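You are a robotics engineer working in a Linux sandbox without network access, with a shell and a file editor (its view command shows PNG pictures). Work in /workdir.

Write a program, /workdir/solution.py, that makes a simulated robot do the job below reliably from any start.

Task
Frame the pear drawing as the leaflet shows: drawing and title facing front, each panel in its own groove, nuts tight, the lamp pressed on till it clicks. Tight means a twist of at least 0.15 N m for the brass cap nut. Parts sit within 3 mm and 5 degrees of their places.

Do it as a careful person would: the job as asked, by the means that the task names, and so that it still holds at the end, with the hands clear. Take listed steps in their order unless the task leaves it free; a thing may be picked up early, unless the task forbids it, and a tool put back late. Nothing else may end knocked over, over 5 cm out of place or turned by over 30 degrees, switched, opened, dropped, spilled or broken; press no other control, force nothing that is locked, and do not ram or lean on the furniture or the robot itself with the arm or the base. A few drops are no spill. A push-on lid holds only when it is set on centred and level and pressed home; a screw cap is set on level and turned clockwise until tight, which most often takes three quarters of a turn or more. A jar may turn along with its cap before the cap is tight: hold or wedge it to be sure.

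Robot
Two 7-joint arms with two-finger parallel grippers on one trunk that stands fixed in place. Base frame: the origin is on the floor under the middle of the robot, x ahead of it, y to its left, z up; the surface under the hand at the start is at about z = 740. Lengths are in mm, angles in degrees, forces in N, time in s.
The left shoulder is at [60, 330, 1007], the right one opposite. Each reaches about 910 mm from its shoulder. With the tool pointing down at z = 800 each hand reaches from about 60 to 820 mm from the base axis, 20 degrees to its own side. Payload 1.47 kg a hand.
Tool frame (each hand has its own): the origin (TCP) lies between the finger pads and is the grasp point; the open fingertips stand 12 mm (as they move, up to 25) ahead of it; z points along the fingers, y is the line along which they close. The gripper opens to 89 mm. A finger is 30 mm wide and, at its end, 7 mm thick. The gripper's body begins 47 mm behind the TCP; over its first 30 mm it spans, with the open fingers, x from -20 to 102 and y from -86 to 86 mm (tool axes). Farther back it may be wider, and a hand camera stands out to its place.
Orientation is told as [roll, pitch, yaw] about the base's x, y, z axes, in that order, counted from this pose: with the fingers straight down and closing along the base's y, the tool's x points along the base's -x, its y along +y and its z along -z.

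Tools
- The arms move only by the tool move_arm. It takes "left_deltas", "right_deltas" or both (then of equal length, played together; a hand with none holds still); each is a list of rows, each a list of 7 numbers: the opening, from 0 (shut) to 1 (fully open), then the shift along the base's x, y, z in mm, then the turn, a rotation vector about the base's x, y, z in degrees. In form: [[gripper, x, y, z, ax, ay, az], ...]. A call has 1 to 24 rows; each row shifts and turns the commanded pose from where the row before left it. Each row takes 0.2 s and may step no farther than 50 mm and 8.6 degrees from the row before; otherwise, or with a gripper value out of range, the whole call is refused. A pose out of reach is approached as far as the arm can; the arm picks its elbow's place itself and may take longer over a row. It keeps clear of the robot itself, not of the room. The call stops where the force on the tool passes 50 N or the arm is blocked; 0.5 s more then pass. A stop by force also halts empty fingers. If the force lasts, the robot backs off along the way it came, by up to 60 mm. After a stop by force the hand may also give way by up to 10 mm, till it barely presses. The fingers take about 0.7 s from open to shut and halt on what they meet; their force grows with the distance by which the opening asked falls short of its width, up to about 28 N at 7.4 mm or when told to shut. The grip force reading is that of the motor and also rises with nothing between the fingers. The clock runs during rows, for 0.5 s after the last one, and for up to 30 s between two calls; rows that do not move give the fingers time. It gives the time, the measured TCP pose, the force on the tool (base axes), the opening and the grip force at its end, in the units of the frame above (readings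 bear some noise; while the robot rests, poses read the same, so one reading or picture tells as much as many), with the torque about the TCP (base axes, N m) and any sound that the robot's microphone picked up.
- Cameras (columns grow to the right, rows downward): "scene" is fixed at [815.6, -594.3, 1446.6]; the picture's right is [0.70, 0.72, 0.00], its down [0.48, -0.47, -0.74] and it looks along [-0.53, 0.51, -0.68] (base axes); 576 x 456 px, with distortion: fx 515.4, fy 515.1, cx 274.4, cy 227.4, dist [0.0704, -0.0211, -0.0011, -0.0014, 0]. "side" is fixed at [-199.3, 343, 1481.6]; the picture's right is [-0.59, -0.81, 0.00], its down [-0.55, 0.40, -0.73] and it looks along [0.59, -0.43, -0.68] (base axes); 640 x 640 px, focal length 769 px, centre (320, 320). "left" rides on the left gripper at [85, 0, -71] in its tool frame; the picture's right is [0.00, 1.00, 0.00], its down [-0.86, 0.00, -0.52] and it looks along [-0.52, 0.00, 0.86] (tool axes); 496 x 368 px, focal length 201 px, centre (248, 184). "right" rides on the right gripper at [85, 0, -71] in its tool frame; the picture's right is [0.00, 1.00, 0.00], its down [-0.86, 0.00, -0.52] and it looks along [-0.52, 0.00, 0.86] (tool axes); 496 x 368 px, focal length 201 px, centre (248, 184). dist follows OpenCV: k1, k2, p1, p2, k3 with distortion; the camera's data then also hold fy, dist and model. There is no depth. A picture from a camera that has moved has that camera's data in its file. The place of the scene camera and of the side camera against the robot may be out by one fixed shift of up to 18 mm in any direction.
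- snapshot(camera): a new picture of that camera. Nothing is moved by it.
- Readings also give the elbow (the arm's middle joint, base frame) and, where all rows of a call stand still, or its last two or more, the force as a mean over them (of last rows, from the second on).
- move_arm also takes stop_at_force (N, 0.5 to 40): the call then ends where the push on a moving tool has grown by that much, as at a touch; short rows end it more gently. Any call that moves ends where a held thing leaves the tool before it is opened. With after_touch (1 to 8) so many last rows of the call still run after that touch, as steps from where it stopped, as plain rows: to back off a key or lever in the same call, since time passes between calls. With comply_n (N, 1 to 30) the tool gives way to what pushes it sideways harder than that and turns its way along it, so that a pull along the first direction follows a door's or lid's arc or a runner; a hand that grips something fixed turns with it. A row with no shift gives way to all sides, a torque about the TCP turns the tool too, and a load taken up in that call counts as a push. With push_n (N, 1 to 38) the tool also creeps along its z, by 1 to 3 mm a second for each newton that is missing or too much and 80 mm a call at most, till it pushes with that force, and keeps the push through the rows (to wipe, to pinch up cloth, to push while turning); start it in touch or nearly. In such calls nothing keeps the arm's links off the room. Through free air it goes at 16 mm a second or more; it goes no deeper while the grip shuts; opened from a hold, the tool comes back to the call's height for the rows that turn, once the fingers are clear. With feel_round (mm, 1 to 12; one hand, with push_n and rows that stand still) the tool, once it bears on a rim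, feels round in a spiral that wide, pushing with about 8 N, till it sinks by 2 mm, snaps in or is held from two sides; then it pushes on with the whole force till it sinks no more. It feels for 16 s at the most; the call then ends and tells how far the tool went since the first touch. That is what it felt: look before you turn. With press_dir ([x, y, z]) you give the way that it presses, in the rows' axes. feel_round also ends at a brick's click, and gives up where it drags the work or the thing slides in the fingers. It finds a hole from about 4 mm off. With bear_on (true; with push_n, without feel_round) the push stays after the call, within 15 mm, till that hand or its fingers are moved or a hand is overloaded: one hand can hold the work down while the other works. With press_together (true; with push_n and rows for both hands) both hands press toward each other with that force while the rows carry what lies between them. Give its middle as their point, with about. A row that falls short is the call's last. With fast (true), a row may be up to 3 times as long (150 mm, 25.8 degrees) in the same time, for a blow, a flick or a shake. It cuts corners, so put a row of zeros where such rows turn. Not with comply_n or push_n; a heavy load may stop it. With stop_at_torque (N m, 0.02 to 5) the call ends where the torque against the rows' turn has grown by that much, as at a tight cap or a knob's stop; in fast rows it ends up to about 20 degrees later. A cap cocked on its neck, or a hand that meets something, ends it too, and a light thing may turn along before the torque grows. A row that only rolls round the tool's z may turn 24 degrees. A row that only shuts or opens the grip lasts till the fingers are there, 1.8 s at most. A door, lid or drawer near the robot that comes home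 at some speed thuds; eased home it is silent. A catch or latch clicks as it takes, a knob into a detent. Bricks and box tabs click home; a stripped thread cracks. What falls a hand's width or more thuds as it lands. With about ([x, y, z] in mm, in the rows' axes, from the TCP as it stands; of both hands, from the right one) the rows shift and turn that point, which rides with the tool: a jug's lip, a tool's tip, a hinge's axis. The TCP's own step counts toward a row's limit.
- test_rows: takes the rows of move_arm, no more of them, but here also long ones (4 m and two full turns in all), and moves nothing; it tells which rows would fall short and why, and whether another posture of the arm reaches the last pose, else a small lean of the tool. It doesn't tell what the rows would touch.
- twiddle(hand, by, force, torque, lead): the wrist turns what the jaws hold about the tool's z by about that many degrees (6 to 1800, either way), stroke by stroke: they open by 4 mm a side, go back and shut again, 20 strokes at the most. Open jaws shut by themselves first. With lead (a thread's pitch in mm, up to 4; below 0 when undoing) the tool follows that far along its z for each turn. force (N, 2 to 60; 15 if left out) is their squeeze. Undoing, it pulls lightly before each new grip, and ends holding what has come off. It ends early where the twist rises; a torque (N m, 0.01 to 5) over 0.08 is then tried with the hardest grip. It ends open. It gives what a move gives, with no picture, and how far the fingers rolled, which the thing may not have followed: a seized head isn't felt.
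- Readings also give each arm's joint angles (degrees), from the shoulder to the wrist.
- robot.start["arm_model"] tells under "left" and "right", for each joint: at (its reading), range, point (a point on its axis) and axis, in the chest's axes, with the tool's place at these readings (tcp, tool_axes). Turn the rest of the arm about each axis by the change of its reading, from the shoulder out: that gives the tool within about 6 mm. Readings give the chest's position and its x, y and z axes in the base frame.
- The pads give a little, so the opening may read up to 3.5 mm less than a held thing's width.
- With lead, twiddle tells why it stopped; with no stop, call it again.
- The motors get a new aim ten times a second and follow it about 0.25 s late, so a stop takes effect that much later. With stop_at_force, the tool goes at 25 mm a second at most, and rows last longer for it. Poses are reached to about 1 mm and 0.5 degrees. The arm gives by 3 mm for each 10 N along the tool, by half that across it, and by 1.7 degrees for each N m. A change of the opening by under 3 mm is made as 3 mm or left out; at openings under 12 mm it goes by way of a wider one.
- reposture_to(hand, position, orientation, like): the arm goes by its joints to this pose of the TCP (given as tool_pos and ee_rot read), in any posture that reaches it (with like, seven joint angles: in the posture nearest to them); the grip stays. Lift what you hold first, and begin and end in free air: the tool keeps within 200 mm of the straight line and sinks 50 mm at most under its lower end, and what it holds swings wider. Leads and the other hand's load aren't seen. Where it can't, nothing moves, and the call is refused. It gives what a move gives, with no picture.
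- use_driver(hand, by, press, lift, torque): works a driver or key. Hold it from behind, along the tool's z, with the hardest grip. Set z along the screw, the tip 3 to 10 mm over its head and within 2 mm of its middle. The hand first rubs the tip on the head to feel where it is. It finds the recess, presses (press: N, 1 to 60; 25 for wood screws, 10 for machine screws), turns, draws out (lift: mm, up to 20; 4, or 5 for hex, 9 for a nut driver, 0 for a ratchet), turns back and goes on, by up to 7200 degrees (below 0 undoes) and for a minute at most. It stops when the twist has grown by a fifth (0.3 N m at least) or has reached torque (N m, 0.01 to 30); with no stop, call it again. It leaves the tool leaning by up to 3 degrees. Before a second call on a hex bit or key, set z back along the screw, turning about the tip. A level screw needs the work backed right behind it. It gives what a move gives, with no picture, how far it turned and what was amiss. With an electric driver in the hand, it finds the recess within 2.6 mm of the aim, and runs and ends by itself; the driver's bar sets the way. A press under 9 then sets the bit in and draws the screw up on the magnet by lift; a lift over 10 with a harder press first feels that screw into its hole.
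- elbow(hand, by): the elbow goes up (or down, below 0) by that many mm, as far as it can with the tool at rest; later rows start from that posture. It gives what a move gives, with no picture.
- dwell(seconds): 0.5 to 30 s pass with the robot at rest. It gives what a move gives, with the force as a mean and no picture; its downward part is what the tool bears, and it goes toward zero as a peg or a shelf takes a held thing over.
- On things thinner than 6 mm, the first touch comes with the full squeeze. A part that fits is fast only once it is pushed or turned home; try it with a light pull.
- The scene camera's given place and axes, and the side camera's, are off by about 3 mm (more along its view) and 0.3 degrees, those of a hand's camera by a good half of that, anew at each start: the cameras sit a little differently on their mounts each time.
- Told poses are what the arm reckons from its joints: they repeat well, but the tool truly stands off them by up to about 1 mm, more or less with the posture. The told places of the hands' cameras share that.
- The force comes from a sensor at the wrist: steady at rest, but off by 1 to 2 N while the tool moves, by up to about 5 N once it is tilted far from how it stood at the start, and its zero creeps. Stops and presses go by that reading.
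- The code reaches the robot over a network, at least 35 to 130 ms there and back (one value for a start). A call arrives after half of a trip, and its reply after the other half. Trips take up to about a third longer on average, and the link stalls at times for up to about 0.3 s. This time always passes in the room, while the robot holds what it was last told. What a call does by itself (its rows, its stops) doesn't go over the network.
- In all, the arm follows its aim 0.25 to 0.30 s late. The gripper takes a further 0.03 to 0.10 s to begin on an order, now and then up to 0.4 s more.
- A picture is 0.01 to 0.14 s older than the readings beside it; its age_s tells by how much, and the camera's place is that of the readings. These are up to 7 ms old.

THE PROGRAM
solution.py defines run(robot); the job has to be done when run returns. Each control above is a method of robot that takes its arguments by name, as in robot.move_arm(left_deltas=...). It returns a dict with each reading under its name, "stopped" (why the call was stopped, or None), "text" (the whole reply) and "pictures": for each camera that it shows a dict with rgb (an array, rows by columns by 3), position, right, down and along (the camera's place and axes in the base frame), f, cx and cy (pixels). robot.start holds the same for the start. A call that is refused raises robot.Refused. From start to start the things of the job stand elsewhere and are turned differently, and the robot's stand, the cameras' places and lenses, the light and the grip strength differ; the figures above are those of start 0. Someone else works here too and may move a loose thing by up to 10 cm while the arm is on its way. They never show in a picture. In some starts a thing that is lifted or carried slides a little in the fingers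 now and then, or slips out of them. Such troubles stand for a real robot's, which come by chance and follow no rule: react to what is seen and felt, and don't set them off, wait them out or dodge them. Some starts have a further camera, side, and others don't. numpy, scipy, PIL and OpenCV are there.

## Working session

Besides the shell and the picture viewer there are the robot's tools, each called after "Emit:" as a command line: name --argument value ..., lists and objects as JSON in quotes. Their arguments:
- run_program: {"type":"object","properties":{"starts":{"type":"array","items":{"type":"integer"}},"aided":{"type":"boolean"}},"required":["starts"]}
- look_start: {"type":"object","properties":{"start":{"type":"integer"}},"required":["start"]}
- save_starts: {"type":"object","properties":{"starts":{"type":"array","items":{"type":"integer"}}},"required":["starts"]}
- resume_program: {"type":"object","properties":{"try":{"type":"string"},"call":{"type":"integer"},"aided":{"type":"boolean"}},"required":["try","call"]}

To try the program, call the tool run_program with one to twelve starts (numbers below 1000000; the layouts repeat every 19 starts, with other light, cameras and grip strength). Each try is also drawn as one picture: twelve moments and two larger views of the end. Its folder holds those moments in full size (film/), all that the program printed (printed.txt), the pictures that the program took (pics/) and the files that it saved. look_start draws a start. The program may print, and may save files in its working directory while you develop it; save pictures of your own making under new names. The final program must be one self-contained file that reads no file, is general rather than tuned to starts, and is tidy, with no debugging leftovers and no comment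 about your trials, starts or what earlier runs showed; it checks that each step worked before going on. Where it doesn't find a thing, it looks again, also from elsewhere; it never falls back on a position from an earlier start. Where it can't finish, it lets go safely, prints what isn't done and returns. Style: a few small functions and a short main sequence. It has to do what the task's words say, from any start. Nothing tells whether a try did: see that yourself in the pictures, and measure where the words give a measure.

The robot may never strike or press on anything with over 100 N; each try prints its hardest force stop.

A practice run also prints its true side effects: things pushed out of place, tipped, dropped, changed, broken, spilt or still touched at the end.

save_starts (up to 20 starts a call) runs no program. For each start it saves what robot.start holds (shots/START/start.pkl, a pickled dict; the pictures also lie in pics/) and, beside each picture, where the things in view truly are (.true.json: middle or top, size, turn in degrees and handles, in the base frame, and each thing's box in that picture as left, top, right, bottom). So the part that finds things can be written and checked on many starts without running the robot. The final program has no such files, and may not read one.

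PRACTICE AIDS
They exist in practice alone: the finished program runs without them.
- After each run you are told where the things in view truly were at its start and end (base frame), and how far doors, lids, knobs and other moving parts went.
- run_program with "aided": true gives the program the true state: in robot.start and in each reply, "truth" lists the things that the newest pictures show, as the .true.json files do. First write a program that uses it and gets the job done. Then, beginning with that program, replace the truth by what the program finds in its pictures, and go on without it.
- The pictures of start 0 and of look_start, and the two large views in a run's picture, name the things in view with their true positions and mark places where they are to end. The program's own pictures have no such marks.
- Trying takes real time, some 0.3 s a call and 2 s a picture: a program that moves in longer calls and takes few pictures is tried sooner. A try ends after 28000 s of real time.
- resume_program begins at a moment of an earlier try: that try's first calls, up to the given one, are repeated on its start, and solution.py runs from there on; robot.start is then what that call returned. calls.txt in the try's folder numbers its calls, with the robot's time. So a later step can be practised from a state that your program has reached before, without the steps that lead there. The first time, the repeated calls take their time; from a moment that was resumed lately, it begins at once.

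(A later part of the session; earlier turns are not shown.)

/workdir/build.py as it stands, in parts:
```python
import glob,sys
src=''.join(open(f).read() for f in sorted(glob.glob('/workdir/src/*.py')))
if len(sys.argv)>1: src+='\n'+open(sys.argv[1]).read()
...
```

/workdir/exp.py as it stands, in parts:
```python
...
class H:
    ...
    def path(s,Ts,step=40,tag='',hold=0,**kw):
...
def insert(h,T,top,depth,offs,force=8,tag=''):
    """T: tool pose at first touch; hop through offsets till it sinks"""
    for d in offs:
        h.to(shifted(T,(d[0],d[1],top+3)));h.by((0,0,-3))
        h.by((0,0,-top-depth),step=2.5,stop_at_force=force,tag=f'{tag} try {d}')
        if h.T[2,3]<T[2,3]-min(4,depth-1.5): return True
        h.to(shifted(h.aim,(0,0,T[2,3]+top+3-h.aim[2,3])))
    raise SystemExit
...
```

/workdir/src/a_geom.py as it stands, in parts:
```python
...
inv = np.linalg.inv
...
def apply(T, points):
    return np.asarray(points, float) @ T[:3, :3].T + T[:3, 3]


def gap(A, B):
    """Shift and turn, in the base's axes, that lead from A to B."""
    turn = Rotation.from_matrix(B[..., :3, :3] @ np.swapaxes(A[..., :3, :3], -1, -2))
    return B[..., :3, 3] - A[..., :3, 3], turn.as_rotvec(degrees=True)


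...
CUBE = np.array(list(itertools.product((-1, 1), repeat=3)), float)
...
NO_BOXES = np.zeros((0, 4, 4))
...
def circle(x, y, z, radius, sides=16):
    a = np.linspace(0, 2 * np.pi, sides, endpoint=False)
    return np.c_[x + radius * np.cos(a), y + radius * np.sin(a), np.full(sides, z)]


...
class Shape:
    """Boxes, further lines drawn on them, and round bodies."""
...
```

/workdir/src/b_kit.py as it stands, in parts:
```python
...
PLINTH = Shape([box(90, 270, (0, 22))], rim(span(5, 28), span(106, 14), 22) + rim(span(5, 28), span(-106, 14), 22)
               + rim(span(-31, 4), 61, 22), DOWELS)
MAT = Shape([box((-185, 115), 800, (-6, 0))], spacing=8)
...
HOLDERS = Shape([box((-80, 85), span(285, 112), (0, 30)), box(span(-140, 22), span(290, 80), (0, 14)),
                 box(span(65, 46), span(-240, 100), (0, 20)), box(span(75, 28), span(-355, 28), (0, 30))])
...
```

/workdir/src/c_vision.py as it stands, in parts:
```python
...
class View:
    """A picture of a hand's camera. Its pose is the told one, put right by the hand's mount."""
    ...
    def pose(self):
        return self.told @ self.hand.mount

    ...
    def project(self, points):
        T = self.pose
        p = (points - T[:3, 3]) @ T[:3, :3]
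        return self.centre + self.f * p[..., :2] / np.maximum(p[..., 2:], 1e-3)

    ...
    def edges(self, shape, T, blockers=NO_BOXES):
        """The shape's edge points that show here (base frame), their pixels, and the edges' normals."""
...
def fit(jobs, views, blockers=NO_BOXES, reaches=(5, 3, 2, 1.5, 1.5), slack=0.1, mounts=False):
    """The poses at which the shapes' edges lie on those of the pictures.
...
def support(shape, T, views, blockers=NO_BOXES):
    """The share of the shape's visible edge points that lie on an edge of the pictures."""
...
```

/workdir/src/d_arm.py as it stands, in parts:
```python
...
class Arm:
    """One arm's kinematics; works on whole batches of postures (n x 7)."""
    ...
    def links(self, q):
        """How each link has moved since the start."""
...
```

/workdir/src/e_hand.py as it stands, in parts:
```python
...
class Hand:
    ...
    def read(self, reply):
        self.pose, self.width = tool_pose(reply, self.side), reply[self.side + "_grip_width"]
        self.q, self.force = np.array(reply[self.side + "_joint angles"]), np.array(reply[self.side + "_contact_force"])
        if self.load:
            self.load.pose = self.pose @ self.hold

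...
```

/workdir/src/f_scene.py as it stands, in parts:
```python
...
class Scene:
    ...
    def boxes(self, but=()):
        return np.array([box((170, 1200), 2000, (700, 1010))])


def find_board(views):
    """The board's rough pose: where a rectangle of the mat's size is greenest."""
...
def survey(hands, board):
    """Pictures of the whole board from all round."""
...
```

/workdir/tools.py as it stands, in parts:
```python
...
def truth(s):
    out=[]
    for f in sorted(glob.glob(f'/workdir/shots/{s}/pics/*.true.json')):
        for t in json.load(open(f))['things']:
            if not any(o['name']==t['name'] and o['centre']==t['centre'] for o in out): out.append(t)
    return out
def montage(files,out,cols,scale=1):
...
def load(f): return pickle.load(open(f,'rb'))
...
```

Emit:
run_program --starts '[10,11,12,13,14,15,16,17]'

```text
start 10: the program ran to its end; ended at 35 s after 23 calls; force stops 0; side effects: none; picture: runs/022_start10/film.png
truly, at the start (base frame, mm): short bottom rail middle [259.0, 149.0, 753.0], turned -90.0 degrees; grooved post middle [515.0, -205.0, 853.0], turned -90.0 degrees; grooved post middle [436.0, -355.0, 757.0], turned 130.0 degrees; clear pane middle [473.0, 290.0, 824.0], turned -90.0 degrees; window mount middle [387.0, 290.0, 824.0], turned -90.0 degrees; pear drawing middle [428.0, 290.0, 824.0], turned -90.0 degrees; backing board middle [518.0, 290.0, 824.0], turned -90.0 degrees; long top rail middle [320.0, -140.0, 767.0], turned -90.0 degrees; lamp arm middle [505.0, -350.0, 778.0], turned -90.0 degrees; title plate middle [310.0, 295.0, 763.0], turned -90.0 degrees; brass cap nut middle [420.0, -195.0, 756.0], turned -90.0 degrees; brass cap nut middle [433.0, -253.0, 756.0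], turned 134.0 degrees; picture lamp middle [370.0, -330.0, 754.0], turned -90.0 degrees; frame plinth middle [450.0, 5.0, 762.0], turned -90.0 degrees; green parts board middle [415.0, 5.0, 758.0], turned -90.0 degrees; framing leaflet middle [714.0, 131.0, 873.0], turned -93.0 degrees
truly, at the end (base frame, mm): short bottom rail middle [259.0, 149.0, 753.0], turned -90.0 degrees; grooved post middle [515.0, -205.0, 853.0], turned -90.0 degrees; grooved post middle [436.0, -355.0, 757.0], turned 130.0 degrees; clear pane middle [473.0, 290.0, 824.0], turned -90.0 degrees; window mount middle [387.0, 290.0, 824.0], turned -90.0 degrees; pear drawing middle [428.0, 290.0, 824.0], turned -90.0 degrees; backing board middle [518.0, 290.0, 824.0], turned -90.0 degrees; long top rail middle [320.0, -140.0, 767.0], turned -90.0 degrees; lamp arm middle [505.0, -350.0, 778.0], turned -90.0 degrees; title plate middle [310.0, 295.0, 763.0], turned -90.0 degrees; brass cap nut middle [420.0, -195.0, 756.0], turned -90.0 degrees; brass cap nut middle [433.0, -253.0, 756.0], turned 134.0 degrees; picture lamp middle [370.0, -330.0, 754.0], turned -90.0 degrees; framing leaflet middle [714.0, 131.0, 873.0], turned -93.0 degrees; frame plinth middle [450.0, 5.0, 762.0], turned -90.0 degrees; green parts board middle [415.0, 5.0, 758.0], turned -90.0 degrees

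start 11: the program ran to its end; ended at 48 s after 26 calls; force stops 0; side effects: none; picture: runs/022_start11/film.png
truly, at the start (base frame, mm): short bottom rail middle [320.0, 115.0, 754.0], turned -90.0 degrees; grooved post middle [578.0, -51.0, 755.0], turned 180.0 degrees; grooved post middle [372.0, -248.0, 766.0], turned -127.0 degrees; clear pane middle [473.0, 290.0, 824.0], turned -90.0 degrees; window mount middle [387.0, 290.0, 824.0], turned -90.0 degrees; pear drawing middle [428.0, 290.0, 824.0], turned -90.0 degrees; backing board middle [518.0, 290.0, 824.0], turned -90.0 degrees; long top rail middle [288.0, -367.0, 767.0], turned -105.0 degrees; lamp arm middle [505.0, -350.0, 778.0], turned -90.0 degrees; title plate middle [310.0, 295.0, 763.0], turned -90.0 degrees; brass cap nut middle [413.0, -176.0, 756.0], turned -126.0 degrees; brass cap nut middle [421.0, -254.0, 756.0], turned -90.0 degrees; picture lamp middle [370.0, -330.0, 754.0], turned -90.0 degrees; frame plinth middle [450.0, 5.0, 762.0], turned -90.0 degrees; green parts board middle [415.0, 5.0, 758.0], turned -90.0 degrees; framing leaflet middle [710.0, 64.0, 873.0], turned -91.0 degrees
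truly, at the end (base frame, mm): short bottom rail middle [320.0, 115.0, 754.0], turned -90.0 degrees; grooved post middle [578.0, -51.0, 755.0], turned 180.0 degrees; grooved post middle [372.0, -248.0, 766.0], turned -127.0 degrees; clear pane middle [473.0, 290.0, 824.0], turned -90.0 degrees; window mount middle [387.0, 290.0, 824.0], turned -90.0 degrees; pear drawing middle [428.0, 290.0, 824.0], turned -90.0 degrees; backing board middle [518.0, 290.0, 824.0], turned -90.0 degrees; long top rail middle [288.0, -367.0, 767.0], turned -105.0 degrees; lamp arm middle [505.0, -350.0, 778.0], turned -90.0 degrees; title plate middle [310.0, 295.0, 763.0], turned -90.0 degrees; brass cap nut middle [413.0, -176.0, 756.0], turned -126.0 degrees; brass cap nut middle [421.0, -254.0, 756.0], turned -90.0 degrees; picture lamp middle [370.0, -330.0, 754.0], turned -90.0 degrees; framing leaflet middle [710.0, 64.0, 873.0], turned -91.0 degrees; frame plinth middle [450.0, 5.0, 762.0], turned -90.0 degrees; green parts board middle [415.0, 5.0, 758.0], turned -90.0 degrees

start 12: the program ran to its end; ended at 49 s after 26 calls; force stops 0; side effects: none; picture: runs/022_start12/film.png
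truly, at the start (base frame, mm): short bottom rail middle [238.0, 121.0, 754.0], turned 92.0 degrees; grooved post middle [408.0, -237.0, 849.0], turned 169.0 degrees; grooved post middle [318.0, -199.0, 757.0], turned -168.0 degrees; clear pane middle [423.0, 290.0, 824.0], turned -90.0 degrees; window mount middle [337.0, 290.0, 824.0], turned -90.0 degrees; pear drawing middle [378.0, 290.0, 824.0], turned -90.0 degrees; backing board middle [468.0, 290.0, 824.0], turned -90.0 degrees; long top rail middle [270.0, -140.0, 767.0], turned -90.0 degrees; lamp arm middle [455.0, -350.0, 778.0], turned -90.0 degrees; title plate middle [260.0, 295.0, 763.0], turned -90.0 degrees; brass cap nut middle [370.0, -195.0, 756.0], turned -90.0 degrees; brass cap nut middle [370.0, -255.0, 756.0], turned -90.0 degrees; picture lamp middle [353.0, -319.0, 754.0], turned 30.0 degrees; frame plinth middle [400.0, 5.0, 762.0], turned -90.0 degrees; green parts board middle [365.0, 5.0, 758.0], turned -90.0 degrees; framing leaflet middle [703.0, 84.0, 873.0], turned -79.0 degrees
truly, at the end (base frame, mm): short bottom rail middle [238.0, 121.0, 754.0], turned 92.0 degrees; grooved post middle [408.0, -237.0, 849.0], turned 169.0 degrees; grooved post middle [318.0, -199.0, 757.0], turned -168.0 degrees; clear pane middle [423.0, 290.0, 824.0], turned -90.0 degrees; window mount middle [337.0, 290.0, 824.0], turned -90.0 degrees; pear drawing middle [378.0, 290.0, 824.0], turned -90.0 degrees; backing board middle [468.0, 290.0, 824.0], turned -90.0 degrees; long top rail middle [270.0, -140.0, 767.0], turned -90.0 degrees; lamp arm middle [455.0, -350.0, 778.0], turned -90.0 degrees; title plate middle [260.0, 295.0, 763.0], turned -90.0 degrees; brass cap nut middle [370.0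, -195.0, 756.0], turned -90.0 degrees; brass cap nut middle [370.0, -255.0, 756.0], turned -90.0 degrees; picture lamp middle [353.0, -319.0, 754.0], turned 30.0 degrees

start 13: the program crashed; ended at 24 s after 15 calls; force stops 0; side effects: none; picture: runs/022_start13/film.png
truly, at the start (base frame, mm): short bottom rail middle [596.0, 179.0, 754.0], turned -102.0 degrees; grooved post middle [421.0, -48.0, 849.0], turned 155.0 degrees; grooved post middle [572.0, -213.0, 766.0], turned -90.0 degrees; clear pane middle [523.0, 390.0, 824.0], turned -90.0 degrees; window mount middle [437.0, 390.0, 824.0], turned -90.0 degrees; pear drawing middle [478.0, 390.0, 824.0], turned -90.0 degrees; backing board middle [568.0, 390.0, 824.0], turned -90.0 degrees; long top rail middle [370.0, -40.0, 767.0], turned -90.0 degrees; lamp arm middle [555.0, -250.0, 778.0], turned -89.0 degrees; title plate middle [360.0, 395.0, 763.0], turned -90.0 degrees; brass cap nut middle [470.0, -95.0, 756.0], turned -90.0 degrees; brass cap nut middle [470.0, -155.0, 756.0], turned -90.0 degrees; picture lamp middle [420.0, -230.0, 754.0], turned -90.0 degrees; frame plinth middle [500.0, 105.0, 762.0], turned -90.0 degrees; green parts board middle [465.0, 105.0, 758.0], turned -90.0 degrees
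truly, at the end (base frame, mm): short bottom rail middle [596.0, 179.0, 754.0], turned -102.0 degrees; grooved post middle [421.0, -48.0, 849.0], turned 155.0 degrees; grooved post middle [572.0, -213.0, 766.0], turned -90.0 degrees; clear pane middle [523.0, 390.0, 824.0], turned -90.0 degrees; window mount middle [437.0, 390.0, 824.0], turned -90.0 degrees; pear drawing middle [478.0, 390.0, 824.0], turned -90.0 degrees; backing board middle [568.0, 390.0, 824.0], turned -90.0 degrees; long top rail middle [370.0, -40.0, 767.0], turned -90.0 degrees; lamp arm middle [555.0, -250.0, 778.0], turned -89.0 degrees; title plate middle [360.0, 395.0, 763.0], turned -90.0 degrees; brass cap nut middle [470.0, -95.0, 756.0], turned -90.0 degrees; brass cap nut middle [470.0, -155.0, 756.0], turned -90.0 degrees; picture lamp middle [420.0, -230.0, 754.0], turned -90.0 degrees; green parts board middle [465.0, 105.0, 758.0], turned -90.0 degrees
Traceback (most recent call last):
  File "solution.py", line 698, in run
    views+=survey(hands,board)
           ~~~~~~^^^^^^^^^^^^^
  File "solution.py", line 679, in survey
    views.append(look(hands, target, eyes))
                 ~~~~^^^^^^^^^^^^^^^^^^^^^
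  File "solution.py", line 636, in look
    hand.travel(goal, q)
    ~~~~~~~~~~~^^^^^^^^^
  File "solution.py", line 595, in travel
    return self.move(path)
           ~~~~~~~~~^^^^^^
  File "solution.py", line 514, in move
    raise Trouble(f"the {self.side} hand didn't get through: {reply['stopped'] or 'out of reach'}")
<run_path>.Trouble: the right hand didn't get through: stopped in row 10 (right hand): the arm was blocked (forearm on something outside); the commanded pose is now the measured one

start 14: the program ran to its end; ended at 36 s after 23 calls; force stops 0; side effects: none; picture: runs/022_start14/film.png
truly, at the start (base frame, mm): short bottom rail middle [298.0, 148.0, 754.0], turned -123.0 degrees; grooved post middle [464.0, -37.0, 779.0], turned -131.0 degrees; grooved post middle [372.0, -171.0, 849.0], turned 152.0 degrees; clear pane middle [473.0, 340.0, 824.0], turned -90.0 degrees; window mount middle [387.0, 340.0, 824.0], turned -90.0 degrees; pear drawing middle [428.0, 340.0, 824.0], turned -90.0 degrees; backing board middle [518.0, 340.0, 824.0], turned -90.0 degrees; long top rail middle [320.0, -90.0, 767.0], turned -90.0 degrees; lamp arm middle [505.0, -300.0, 778.0], turned -90.0 degrees; title plate middle [310.0, 345.0, 763.0], turned -90.0 degrees; brass cap nut middle [420.0, -145.0, 756.0], turned -90.0 degrees; brass cap nut middle [420.0, -205.0, 756.0], turned -90.0 degrees; picture lamp middle [370.0, -280.0, 754.0], turned -90.0 degrees; frame plinth middle [450.0, 55.0, 762.0], turned -90.0 degrees; green parts board middle [415.0, 55.0, 758.0], turned -90.0 degrees; framing leaflet middle [707.0, -50.0, 873.0], turned -86.0 degrees
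truly, at the end (base frame, mm): short bottom rail middle [298.0, 148.0, 754.0], turned -123.0 degrees; grooved post middle [464.0, -37.0, 779.0], turned -131.0 degrees; grooved post middle [372.0, -171.0, 849.0], turned 152.0 degrees; clear pane middle [473.0, 340.0, 824.0], turned -90.0 degrees; window mount middle [387.0, 340.0, 824.0], turned -90.0 degrees; pear drawing middle [428.0, 340.0, 824.0], turned -90.0 degrees; backing board middle [518.0, 340.0, 824.0], turned -90.0 degrees; long top rail middle [320.0, -90.0, 767.0], turned -90.0 degrees; lamp arm middle [505.0, -300.0, 778.0], turned -90.0 degrees; title plate middle [310.0, 345.0, 763.0], turned -90.0 degrees; brass cap nut middle [420.0, -145.0, 756.0], turned -90.0 degrees; brass cap nut middle [420.0, -205.0, 756.0], turned -90.0 degrees; picture lamp middle [370.0, -280.0, 754.0], turned -90.0 degrees; frame plinth middle [450.0, 55.0, 762.0], turned -90.0 degrees; green parts board middle [415.0, 55.0, 758.0], turned -90.0 degrees; framing leaflet middle [707.0, -50.0, 873.0], turned -86.0 degrees

start 15: the program ran to its end; ended at 53 s after 27 calls; force stops 0; side effects: none; picture: runs/022_start15/film.png
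truly, at the start (base frame, mm): short bottom rail middle [270.0, 65.0, 754.0], turned -90.0 degrees; grooved post middle [538.0, -96.0, 755.0], turned -180.0 degrees; grooved post middle [606.0, -375.0, 752.0], turned 169.0 degrees; clear pane middle [423.0, 240.0, 824.0], turned -90.0 degrees; window mount middle [337.0, 240.0, 824.0], turned -90.0 degrees; pear drawing middle [378.0, 240.0, 824.0], turned -90.0 degrees; backing board middle [468.0, 240.0, 824.0], turned -90.0 degrees; long top rail middle [239.0, -192.0, 767.0], turned 88.0 degrees; lamp arm middle [455.0, -400.0, 778.0], turned -90.0 degrees; title plate middle [260.0, 245.0, 763.0], turned -90.0 degrees; brass cap nut middle [356.0, -252.0, 756.0], turned -47.0 degrees; brass cap nut middle [370.0, -305.0, 756.0], turned -90.0 degrees; picture lamp middle [320.0, -380.0, 754.0], turned -90.0 degrees; frame plinth middle [400.0, -45.0, 762.0], turned -90.0 degrees; green parts board middle [365.0, -45.0, 758.0], turned -90.0 degrees; framing leaflet middle [673.0, -115.0, 873.0], turned -100.0 degrees
truly, at the end (base frame, mm): short bottom rail middle [270.0, 65.0, 754.0], turned -90.0 degrees; grooved post middle [538.0, -96.0, 755.0], turned -180.0 degrees; grooved post middle [606.0, -375.0, 752.0], turned 169.0 degrees; clear pane middle [423.0, 240.0, 824.0], turned -90.0 degrees; window mount middle [337.0, 240.0, 824.0], turned -90.0 degrees; pear drawing middle [378.0, 240.0, 824.0], turned -90.0 degrees; backing board middle [468.0, 240.0, 824.0], turned -90.0 degrees; long top rail middle [239.0, -192.0, 767.0], turned 88.0 degrees; lamp arm middle [455.0, -400.0, 778.0], turned -90.0 degrees; title plate middle [260.0, 245.0, 763.0], turned -90.0 degrees; brass cap nut middle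 [356.0, -252.0, 756.0], turned -47.0 degrees; brass cap nut middle [370.0, -305.0, 756.0], turned -90.0 degrees; picture lamp middle [320.0, -380.0, 754.0], turned -90.0 degrees; frame plinth middle [400.0, -45.0, 762.0], turned -90.0 degrees; framing leaflet middle [673.0, -115.0, 873.0], turned -100.0 degrees; green parts board middle [365.0, -45.0, 758.0], turned -90.0 degrees

start 16: the program ran to its end; ended at 51 s after 26 calls; force stops 0; side effects: none; picture: runs/022_start16/film.png
truly, at the start (base frame, mm): short bottom rail middle [249.0, 25.0, 754.0], turned -80.0 degrees; grooved post middle [465.0, -255.0, 853.0], turned -90.0 degrees; grooved post middle [477.0, -373.0, 766.0], turned -92.0 degrees; clear pane middle [423.0, 240.0, 824.0], turned -90.0 degrees; window mount middle [337.0, 240.0, 824.0], turned -90.0 degrees; pear drawing middle [378.0, 240.0, 824.0], turned -90.0 degrees; backing board middle [468.0, 240.0, 824.0], turned -90.0 degrees; long top rail middle [234.0, -264.0, 767.0], turned 107.0 degrees; lamp arm middle [455.0, -400.0, 778.0], turned -90.0 degrees; title plate middle [260.0, 245.0, 763.0], turned -90.0 degrees; brass cap nut middle [389.0, -245.0, 756.0], turned 150.0 degrees; brass cap nut middle [370.0, -305.0, 756.0], turned -90.0 degrees; picture lamp middle [322.0, -363.0, 754.0], turned 91.0 degrees; frame plinth middle [400.0, -45.0, 762.0], turned -90.0 degrees; green parts board middle [365.0, -45.0, 758.0], turned -90.0 degrees; framing leaflet middle [687.0, -81.0, 873.0], turned -89.0 degrees
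truly, at the end (base frame, mm): short bottom rail middle [249.0, 25.0, 754.0], turned -80.0 degrees; grooved post middle [465.0, -255.0, 853.0], turned -90.0 degrees; grooved post middle [477.0, -373.0, 766.0], turned -92.0 degrees; clear pane middle [423.0, 240.0, 824.0], turned -90.0 degrees; window mount middle [337.0, 240.0, 824.0], turned -90.0 degrees; pear drawing middle [378.0, 240.0, 824.0], turned -90.0 degrees; backing board middle [468.0, 240.0, 824.0], turned -90.0 degrees; long top rail middle [234.0, -264.0, 767.0], turned 107.0 degrees; lamp arm middle [455.0, -400.0, 778.0], turned -90.0 degrees; title plate middle [260.0, 245.0, 763.0], turned -90.0 degrees; brass cap nut middle [389.0, -245.0, 756.0], turned 150.0 degrees; brass cap nut middle [370.0, -305.0, 756.0], turned -90.0 degrees; picture lamp middle [322.0, -363.0, 754.0], turned 91.0 degrees; framing leaflet middle [687.0, -81.0, 873.0], turned -89.0 degrees; frame plinth middle [400.0, -45.0, 762.0], turned -90.0 degrees; green parts board middle [365.0, -45.0, 758.0], turned -90.0 degrees

start 17: the program ran to its end; ended at 40 s after 24 calls; force stops 0; side effects: none; picture: runs/022_start17/film.png
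truly, at the start (base frame, mm): short bottom rail middle [359.0, 15.0, 753.0], turned 99.0 degrees; grooved post middle [658.0, -153.0, 757.0], turned -165.0 degrees; grooved post middle [390.0, -457.0, 849.0], turned 155.0 degrees; clear pane middle [573.0, 190.0, 824.0], turned -90.0 degrees; window mount middle [487.0, 190.0, 824.0], turned -90.0 degrees; pear drawing middle [528.0, 190.0, 824.0], turned -90.0 degrees; backing board middle [618.0, 190.0, 824.0], turned -90.0 degrees; long top rail middle [400.0, -295.0, 767.0], turned 78.0 degrees; lamp arm middle [605.0, -450.0, 778.0], turned -90.0 degrees; title plate middle [410.0, 195.0, 763.0], turned -90.0 degrees; brass cap nut middle [520.0, -295.0, 756.0], turned -90.0 degrees; brass cap nut middle [521.0, -372.0, 756.0], turned -143.0 degrees; picture lamp middle [470.0, -430.0, 754.0], turned -90.0 degrees; frame plinth middle [550.0, -95.0, 762.0], turned -90.0 degrees; green parts board middle [515.0, -95.0, 758.0], turned -90.0 degrees
truly, at the end (base frame, mm): short bottom rail middle [359.0, 15.0, 753.0], turned 99.0 degrees; grooved post middle [658.0, -153.0, 757.0], turned -165.0 degrees; grooved post middle [390.0, -457.0, 849.0], turned 155.0 degrees; clear pane middle [573.0, 190.0, 824.0], turned -90.0 degrees; window mount middle [487.0, 190.0, 824.0], turned -90.0 degrees; pear drawing middle [528.0, 190.0, 824.0], turned -90.0 degrees; backing board middle [618.0, 190.0, 824.0], turned -90.0 degrees; long top rail middle [400.0, -295.0, 767.0], turned 78.0 degrees; lamp arm middle [605.0, -450.0, 778.0], turned -90.0 degrees; title plate middle [410.0, 195.0, 763.0], turned -90.0 degrees; brass cap nut middle [520.0, -295.0, 756.0], turned -90.0 degrees; brass cap nut middle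 [521.0, -372.0, 756.0], turned -143.0 degrees; picture lamp middle [470.0, -430.0, 754.0], turned -90.0 degrees; frame plinth middle [550.0, -95.0, 762.0], turned -90.0 degrees; framing leaflet middle [833.0, -145.0, 873.0], turned -102.0 degrees; green parts board middle [515.0, -95.0, 758.0], turned -90.0 degrees
```

```bash
cd /workdir; cat runs/022_start13/log.txt; cat runs/022_start13/calls.txt | tail -5 | cut -c1-400; ls runs/022_start13 runs/022_start13/film
```

```text
l move_arm 0.8 [ 418.  389. 1080.] [-32. -24.  18. 120.   7.  82. 164.]
r move_arm 1.6 [ 390.  -39. 1080.] [  37.   -8.    4.  107.    0.   81. -139.]
l move_arm 4.1 [ 459.  194. 1189.] [-14.  -2.  35.  81.  -4. 106. 140.]
r move_arm 6.8 [ 460. -279. 1168.] [  14.   -9.  -24.   98.   29.  100. -130.]
[[1.0, 0.0, 0.0, 500.0], [0.0, 1.0, 0.0, 105.0], [0.0, 0.0, 1.0, 746.0]]
l move_arm 9.9 [ 375.  417. 1078.] [-34. -20.   9. 118.  12.  94. 154.]
r move_arm 13.5 [ 376.   74. 1077.] [  43.   11.    8.   85.    3.   89. -130.]
r move_arm 18.1 [ 351. -385. 1099.] [   7.  -32.  -31.  125.   16.   93. -144.]
r move_arm 21.1 [ 519. -158. 1058.] [  23.   14.  -16.   86.   24.   96. -145.]
r move_arm 24.2 [ 612. -383. 1092.] [  -8.   36.  -24.   52.   45.  116. -106.]
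11 18.1 s move_arm
12 18.1 s snapshot
13 21.1 s move_arm
14 21.1 s snapshot
15 24.2 s move_arm
runs/022_start13:
calls.txt
film
film.png
log.txt
pics
printed.txt
solution.py

runs/022_start13/film:
00_0s.png
01_0s.png
02_7s.png
03_7s.png
04_7s.png
05_13s.png
06_13s.png
07_21s.png
08_21s.png
09_21s.png
10_24s.png
11_24s.png
```

View /workdir/runs/022_start13/film.png

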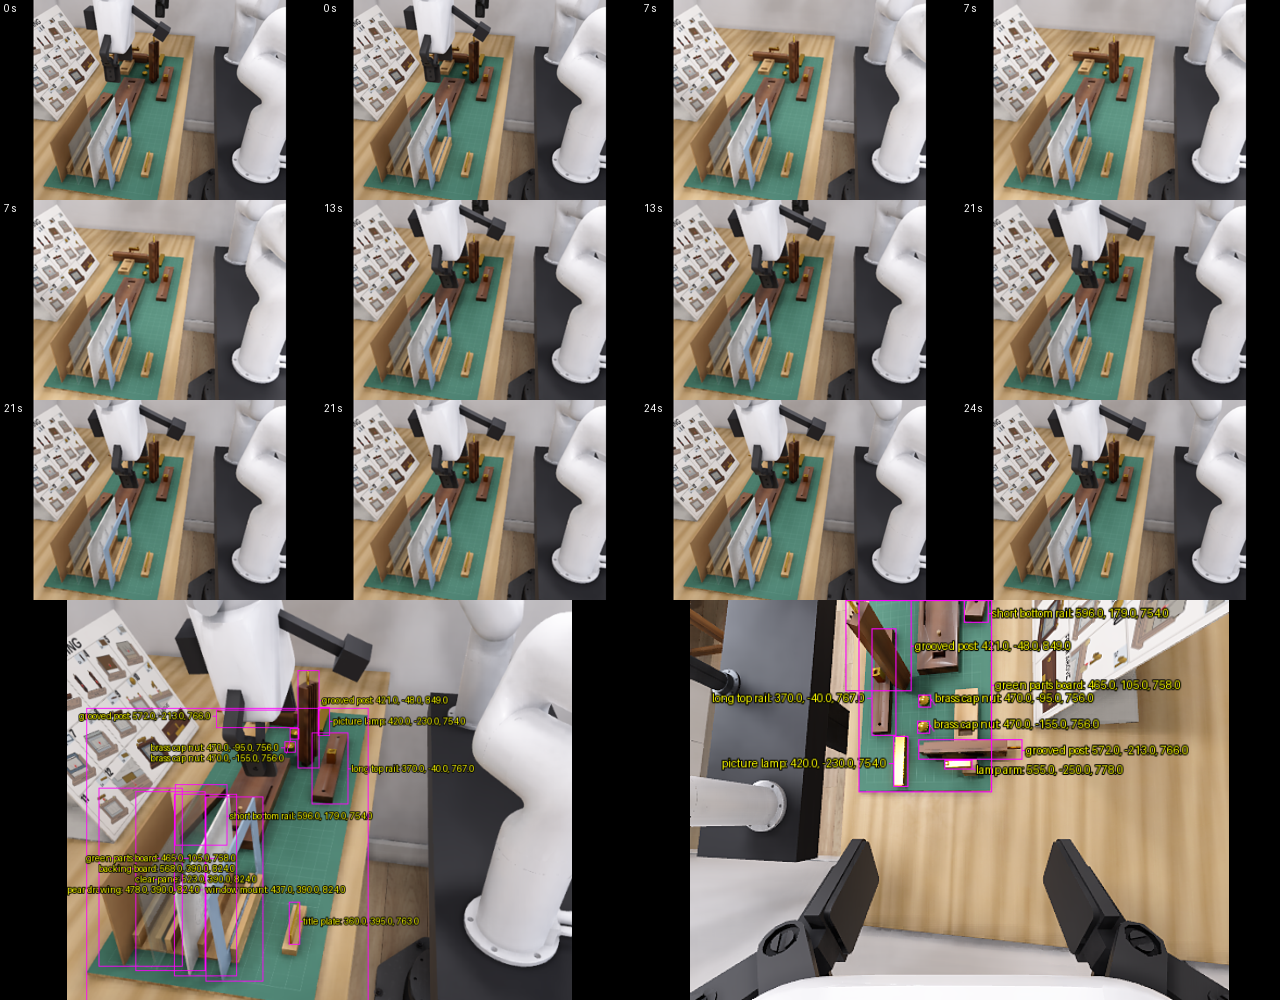

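```bash
cd /workdir; cat > dev.py <<'EOF'
import sys,glob,pickle,time
sys.path.insert(0,'/workdir')
for _f in sorted(glob.glob('/workdir/src/*.py')): exec(compile(open(_f).read(),_f,'exec'))
from tools import load,montage,truth,lastrun
np.set_printoptions(precision=2,suppress=True,linewidth=200)
def tool(p,yaw=0,pitch=0,roll=0): return pose(p,Rotation.from_euler('xyz',[roll,pitch,yaw],degrees=True).as_matrix()@np.diag([-1.,1,-1]))
class FakeHand:
    def __init__(s,side='right'): s.mount=pose();s.side=side
def survey_views(s):
    f=sorted(glob.glob(f'/workdir/runs/*_start{s}/survey.pk'))[-1]
    hs={k:FakeHand(k) for k in('left','right')}
    return [View(p,hs[k],rb) for p,k,rb in load(f)]
COLS=[(255,255,0),(255,0,255),(0,255,255),(0,0,255),(255,100,0),(255,255,255),(0,255,0),(0,128,255)]
def overlay(v,items,s=2,blockers=NO_BOXES,crop=None):
    im=cv2.resize(np.clip(v.image[...,::-1],0,255).astype(np.uint8),None,fx=s,fy=s,interpolation=cv2.INTER_CUBIC)
    for k,t in enumerate(items):
        sh,T=(t.shape,t.pose) if isinstance(t,Thing) else t
        if T is None: continue
        for x,y in (v.edges(sh,T,blockers)[1]+.5)*s-.5: cv2.circle(im,(int(x+.5),int(y+.5)),0 if s<3 else 1,COLS[k%8],-1)
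    return im if crop is None else im[int(crop[1]*s):int(crop[3]*s),int(crop[0]*s):int(crop[2]*s)]
def vortho(v,o,u,w,ur,wr,s=1,grid=100):
    a=np.arange(ur[0],ur[1],1/s);b=np.arange(wr[0],wr[1],1/s)
    P=np.array(o)+a[None,:,None]*np.array(u)+b[:,None,None]*np.array(w)
    q=v.project(P).astype(np.float32)
    im=np.clip(cv2.remap(v.image[...,::-1].copy(),q[...,0],q[...,1],cv2.INTER_CUBIC),0,255).astype(np.uint8)
    for t in np.arange(np.ceil(ur[0]/grid)*grid,ur[1],grid):
        x=int((t-ur[0])*s); cv2.putText(im,str(int(t)),(x-8,12),0,.35,(255,255,0))
        for k in np.arange(np.ceil(wr[0]/grid)*grid,wr[1],grid): cv2.circle(im,(x,int((k-wr[0])*s)),1,(255,255,0),-1)
    for t in np.arange(np.ceil(wr[0]/grid)*grid,wr[1],grid): cv2.putText(im,str(int(t)),(2,int((t-wr[0])*s)+4),0,.35,(255,255,0))
    return im
def pr(T): return None if T is None else np.r_[T[:3,3],gap(pose(),T)[1]].round(1).tolist()
def plinth_at(s): return np.array([t['centre'][:2] for t in truth(s%19) if 'plinth' in t['name']][0]+[746])
def start_of(s): return load(f'/workdir/shots/{s%19}/start.pkl')
EOF
cat > tmp/t1.py <<'EOF'
exec(open('/workdir/dev.py').read())
a=Arm(start_of(13),'right')
q=np.array([[-8,36,-24,52,45,116,-106.]])
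for b in a.boxes(q)[0]: print(apply(b,CUBE).min(0),apply(b,CUBE).max(0))
L=a.links(q)[0]
for j in range(7): print(j,apply(L[j],a.points[j]))
ims=[]
for s in (3,14,0,5,18,9):
    vs=survey_views(s);p=plinth_at(s)
    for k in (4,6): ims.append(vortho(vs[k],p-[0,0,6],-Y,-X,(200,1000),(-600,400),.4))
montage(ims,'tmp/m1.png',4)
EOF
python tmp/t1.py
```

```text
[ -31.35 -470.39  922.96] [ 357.68 -239.94 1299.87]
[ 202.84 -615.09 1129.32] [ 663.46 -227.94 1411.54]
[ 501.75 -624.77 1203.24] [ 717.87 -421.17 1406.39]
[ 574.95 -602.27 1178.52] [ 708.41 -429.53 1366.14]
0 [  60.13 -329.98 1007.  ]
1 [  60.13 -329.98 1007.  ]
2 [ 230.69 -353.88 1244.02]
3 [ 266.19 -380.36 1215.84]
4 [ 574.56 -514.82 1316.49]
5 [ 574.56 -514.82 1316.49]
6 [ 632.45 -474.31 1215.53]
```

View /workdir/tmp/m1.png

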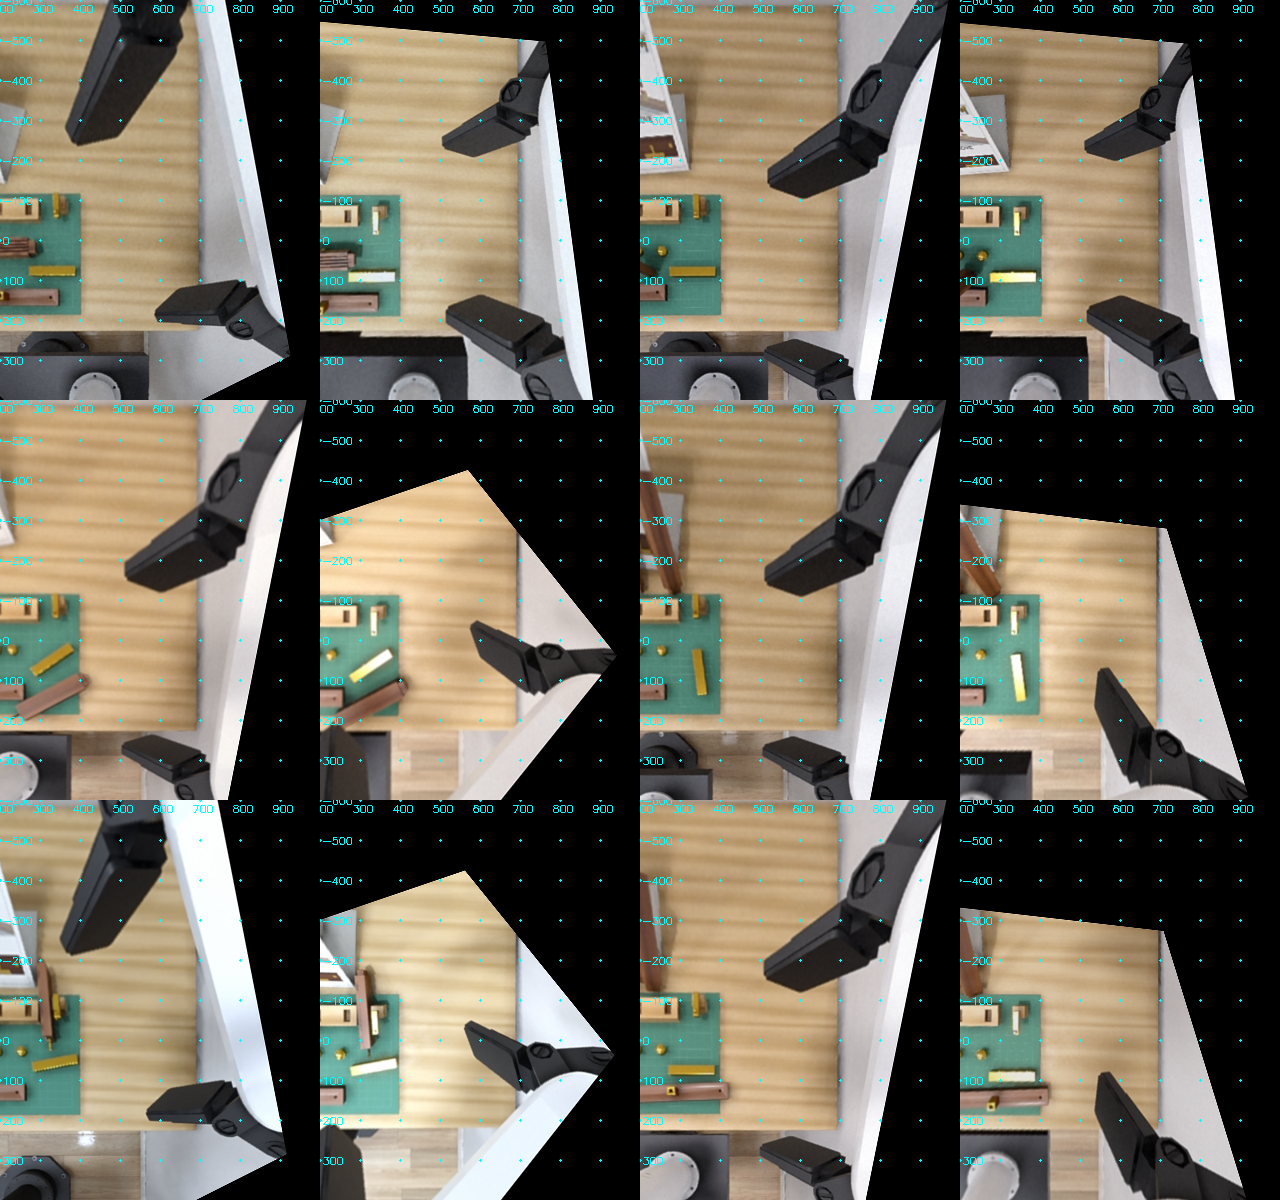

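```bash
cd /workdir; cat > tmp/t1.py <<'EOF'
exec(open('/workdir/dev.py').read())
ims=[]
for s in (0,5,17):
    vs=survey_views(s);p=plinth_at(s)
    for k in (0,2,9): ims.append(vortho(vs[k],p-[0,0,6],-Y,-X,(-1400,200),(-1000,500),.26,200))
montage(ims,'tmp/m1.png',3)
EOF
python tmp/t1.py; for s in $(seq 0 18); do ls shots/$s/pics/*.png | wc -l; done | tr '\n' ' '
```

```text
4 4 4 4 4 4 4 4 4 4 4 4 4 4 4 4 4 4 4 
```

View /workdir/tmp/m1.png

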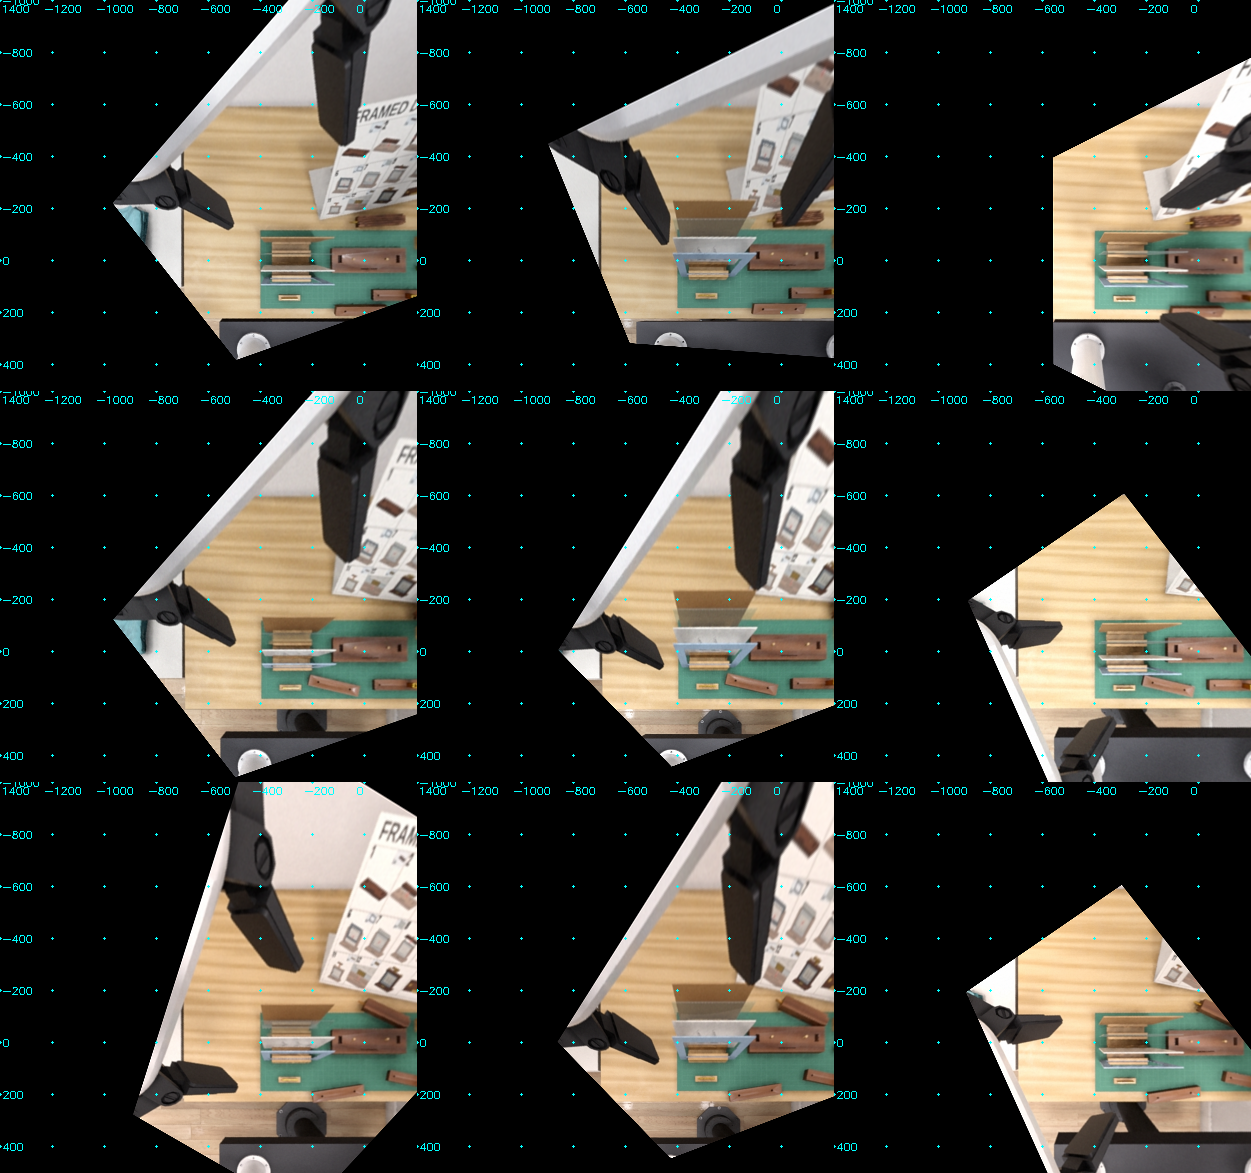

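```bash
cd /workdir
cat > tmp/t2.py <<'EOF'
exec(open('/workdir/dev.py').read())
for s in [0,1,2,3,4,5,6,7,8,9,10,11,12,14,15,16,17,18]:
    vs=survey_views(s);t=time.time()
    B=find_board(vs[:2]);t1=time.time()-t
    both=Shape(list(PLINTH.blocks)+list(MAT.blocks),spacing=5)
    B=fit([(both,B,[10,10,3,.01,.01,2],B)],vs,NO_BOXES,(6,4,3),mounts=True)[0]
    P,M=fit([(PLINTH,B,[3,3,1,.01,.01,1],B),(MAT,B,[3,3,1,.01,.01,1],B)],vs,NO_BOXES,(3,2,1.5,1.5),mounts=True)
    p=pose(plinth_at(s))
    print(s,pr(inv(p)@P),pr(inv(p)@M),pr(vs[0].hand.mount),pr(vs[1].hand.mount),round(t1,1),round(time.time()-t,1),round(support(PLINTH,P,vs),2))
EOF
python tmp/t2.py
```

```text
0 [-0.5, 0.5, 3.2, 0.0, 0.0, 0.0] [-0.4, 0.6, 1.4, 0.0, 0.0, -0.0] [-0.6, 0.7, -5.2, 0.1, 0.0, 0.0] [0.7, -0.2, -3.9, -0.1, 0.1, -0.1] 0.2 0.5 0.75
1 [1.6, 1.0, -1.8, 0.0, -0.0, 0.0] [1.7, 0.7, -3.2, -0.0, -0.0, -0.1] [-1.0, 0.9, -0.9, -0.0, 0.1, 0.0] [1.4, -1.8, -0.5, 0.2, -0.1, 0.1] 0.2 0.5 0.79
2 [1.7, -0.6, -1.3, -0.0, -0.0, 0.1] [1.7, -1.0, -3.3, -0.0, -0.0, 0.0] [-1.2, 0.1, 0.5, -0.2, 0.2, 0.1] [1.7, 0.7, -2.5, 0.2, -0.1, 0.1] 0.2 0.5 0.75
3 [-0.7, 0.7, -1.2, 0.0, -0.0, 0.2] [-0.4, 0.2, -2.1, 0.0, 0.0, 0.1] [-0.1, 1.5, -5.2, -0.1, 0.1, -0.1] [0.7, -0.5, 1.1, -0.0, 0.0, 0.1] 0.2 0.5 0.77
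4 [1.0, 0.1, 1.0, 0.0, -0.0, -0.0] [0.9, 0.3, -1.0, 0.0, -0.0, 0.0] [0.2, 1.2, 1.3, 0.1, 0.0, 0.1] [0.5, 0.1, -2.3, -0.1, 0.2, 0.1] 0.2 0.5 0.71
5 [1.3, -0.7, 1.7, 0.0, -0.0, -0.1] [1.2, -0.5, -0.0, 0.0, -0.0, -0.1] [1.5, 0.9, -3.4, -0.1, 0.1, 0.3] [2.5, 1.4, -4.0, 0.0, -0.1, 0.2] 0.2 0.5 0.77
6 [-0.3, -0.6, 0.5, -0.0, 0.0, 0.1] [-0.3, -0.7, -0.7, -0.0, 0.0, 0.0] [1.1, 0.1, -3.1, 0.0, -0.0, -0.1] [0.6, 0.9, 1.9, 0.1, 0.1, 0.1] 0.2 0.5 0.83
7 [-0.9, 0.0, -0.2, 0.0, 0.0, -0.1] [-0.8, -0.2, -1.1, 0.0, 0.0, -0.1] [1.0, -1.5, -3.5, -0.0, -0.2, 0.2] [1.3, 0.5, -3.9, -0.1, 0.2, 0.2] 0.2 0.5 0.84
8 [-0.6, -0.3, -0.9, -0.0, 0.0, 0.1] [-0.5, -0.2, -2.6, -0.0, 0.0, 0.1] [-0.2, -1.2, -1.1, 0.2, 0.0, 0.2] [3.6, 1.5, -3.6, 0.2, -0.1, 0.1] 0.2 0.5 0.81
9 [-0.5, -0.4, 0.6, 0.0, 0.0, 0.0] [-0.4, -0.3, -0.5, 0.0, 0.0, 0.0] [-1.1, -0.4, -3.2, -0.2, -0.0, -0.1] [0.3, 0.6, -1.2, -0.1, -0.1, -0.0] 0.2 0.5 0.82
10 [-0.2, -0.3, -0.4, -0.0, 0.0, 0.0] [-0.2, -0.3, -1.7, -0.0, 0.0, -0.0] [0.2, -0.4, -3.6, 0.0, 0.0, 0.3] [0.9, 0.9, -0.4, -0.0, -0.0, -0.1] 0.2 0.5 0.8
11 [0.8, 0.4, 0.0, 0.0, -0.0, 0.2] [0.7, 0.1, -1.6, 0.0, -0.0, 0.1] [0.1, 0.1, -4.3, -0.0, 0.0, -0.5] [1.7, -0.9, -2.6, -0.1, 0.0, -0.3] 0.2 0.5 0.8
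12 [0.1, 0.6, 0.2, 0.0, 0.0, -0.0] [0.3, 0.3, -1.8, 0.0, 0.0, 0.1] [1.2, 0.8, -2.2, -0.1, -0.1, 0.1] [-0.4, 0.1, -1.9, -0.3, 0.2, -0.1] 0.2 0.5 0.74
14 [0.0, 0.2, -0.5, 0.0, -0.0, -0.0] [0.5, 0.3, -1.8, 0.0, -0.0, -0.1] [-0.3, 0.3, -2.1, -0.0, 0.1, 0.2] [1.7, -0.1, -1.6, 0.1, 0.1, 0.2] 0.2 0.5 0.67
15 [0.1, 0.5, 0.0, 0.0, -0.0, 0.1] [-0.0, 0.4, -1.2, 0.0, -0.0, 0.0] [-1.4, 2.3, 2.0, -0.0, 0.1, 0.1] [1.2, -0.3, -1.0, -0.2, 0.0, -0.1] 0.2 0.5 0.85
16 [0.1, 1.1, -0.1, 0.0, 0.0, -0.0] [0.1, 0.5, -0.9, 0.0, 0.0, -0.1] [0.7, 2.5, -2.9, 0.1, 0.1, 0.1] [0.3, 1.8, -3.3, 0.0, 0.1, 0.1] 0.2 0.5 0.84
17 [-0.4, -0.2, 1.0, 0.0, 0.0, 0.1] [-0.5, -0.3, -0.2, 0.0, 0.0, 0.0] [-2.1, 0.2, -1.4, -0.1, -0.0, 0.1] [1.6, 2.0, -1.4, 0.2, 0.0, -0.1] 0.2 0.5 0.8
18 [0.9, 0.0, -1.5, 0.0, -0.0, 0.0] [1.0, 0.3, -2.6, 0.0, -0.0, 0.0] [0.6, 1.4, -0.5, 0.1, 0.1, -0.1] [2.3, 0.9, -2.1, -0.2, -0.0, 0.2] 0.2 0.5 0.8
```

```bash
cd /workdir; cat >> dev.py <<'EOF'
def calib(s):
    vs=survey_views(s);B=find_board(vs[:2])
    both=Shape(list(PLINTH.blocks)+list(MAT.blocks),spacing=5)
    B=fit([(both,B,[10,10,1,.01,.01,2],B)],vs,NO_BOXES,(6,4,3,2,1.5),mounts=True)[0]
    return vs,B
EOF
cat > tmp/t2.py <<'EOF'
exec(open('/workdir/dev.py').read())
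vs,B=calib(1)
ims=[]
for k,c,r in [(9,(0,290,15),75),(2,(-40,290,15),95),(3,(0,290,15),70),(5,(65,-270,10),65),(6,(65,-270,10),65),(4,(65,-270,10),65)]:
    v=vs[k];u=v.project(apply(B,c));r=60
    x,y=np.clip(u-r,0,v.size-2*r)
    ims.append(overlay(v,[(HOLDERS,B),(PLINTH,B)],3.5,crop=(x,y,x+2*r,y+2*r)))
montage(ims,'tmp/m1.png',3)
EOF
python tmp/t2.py
```

```text
(no output)
```

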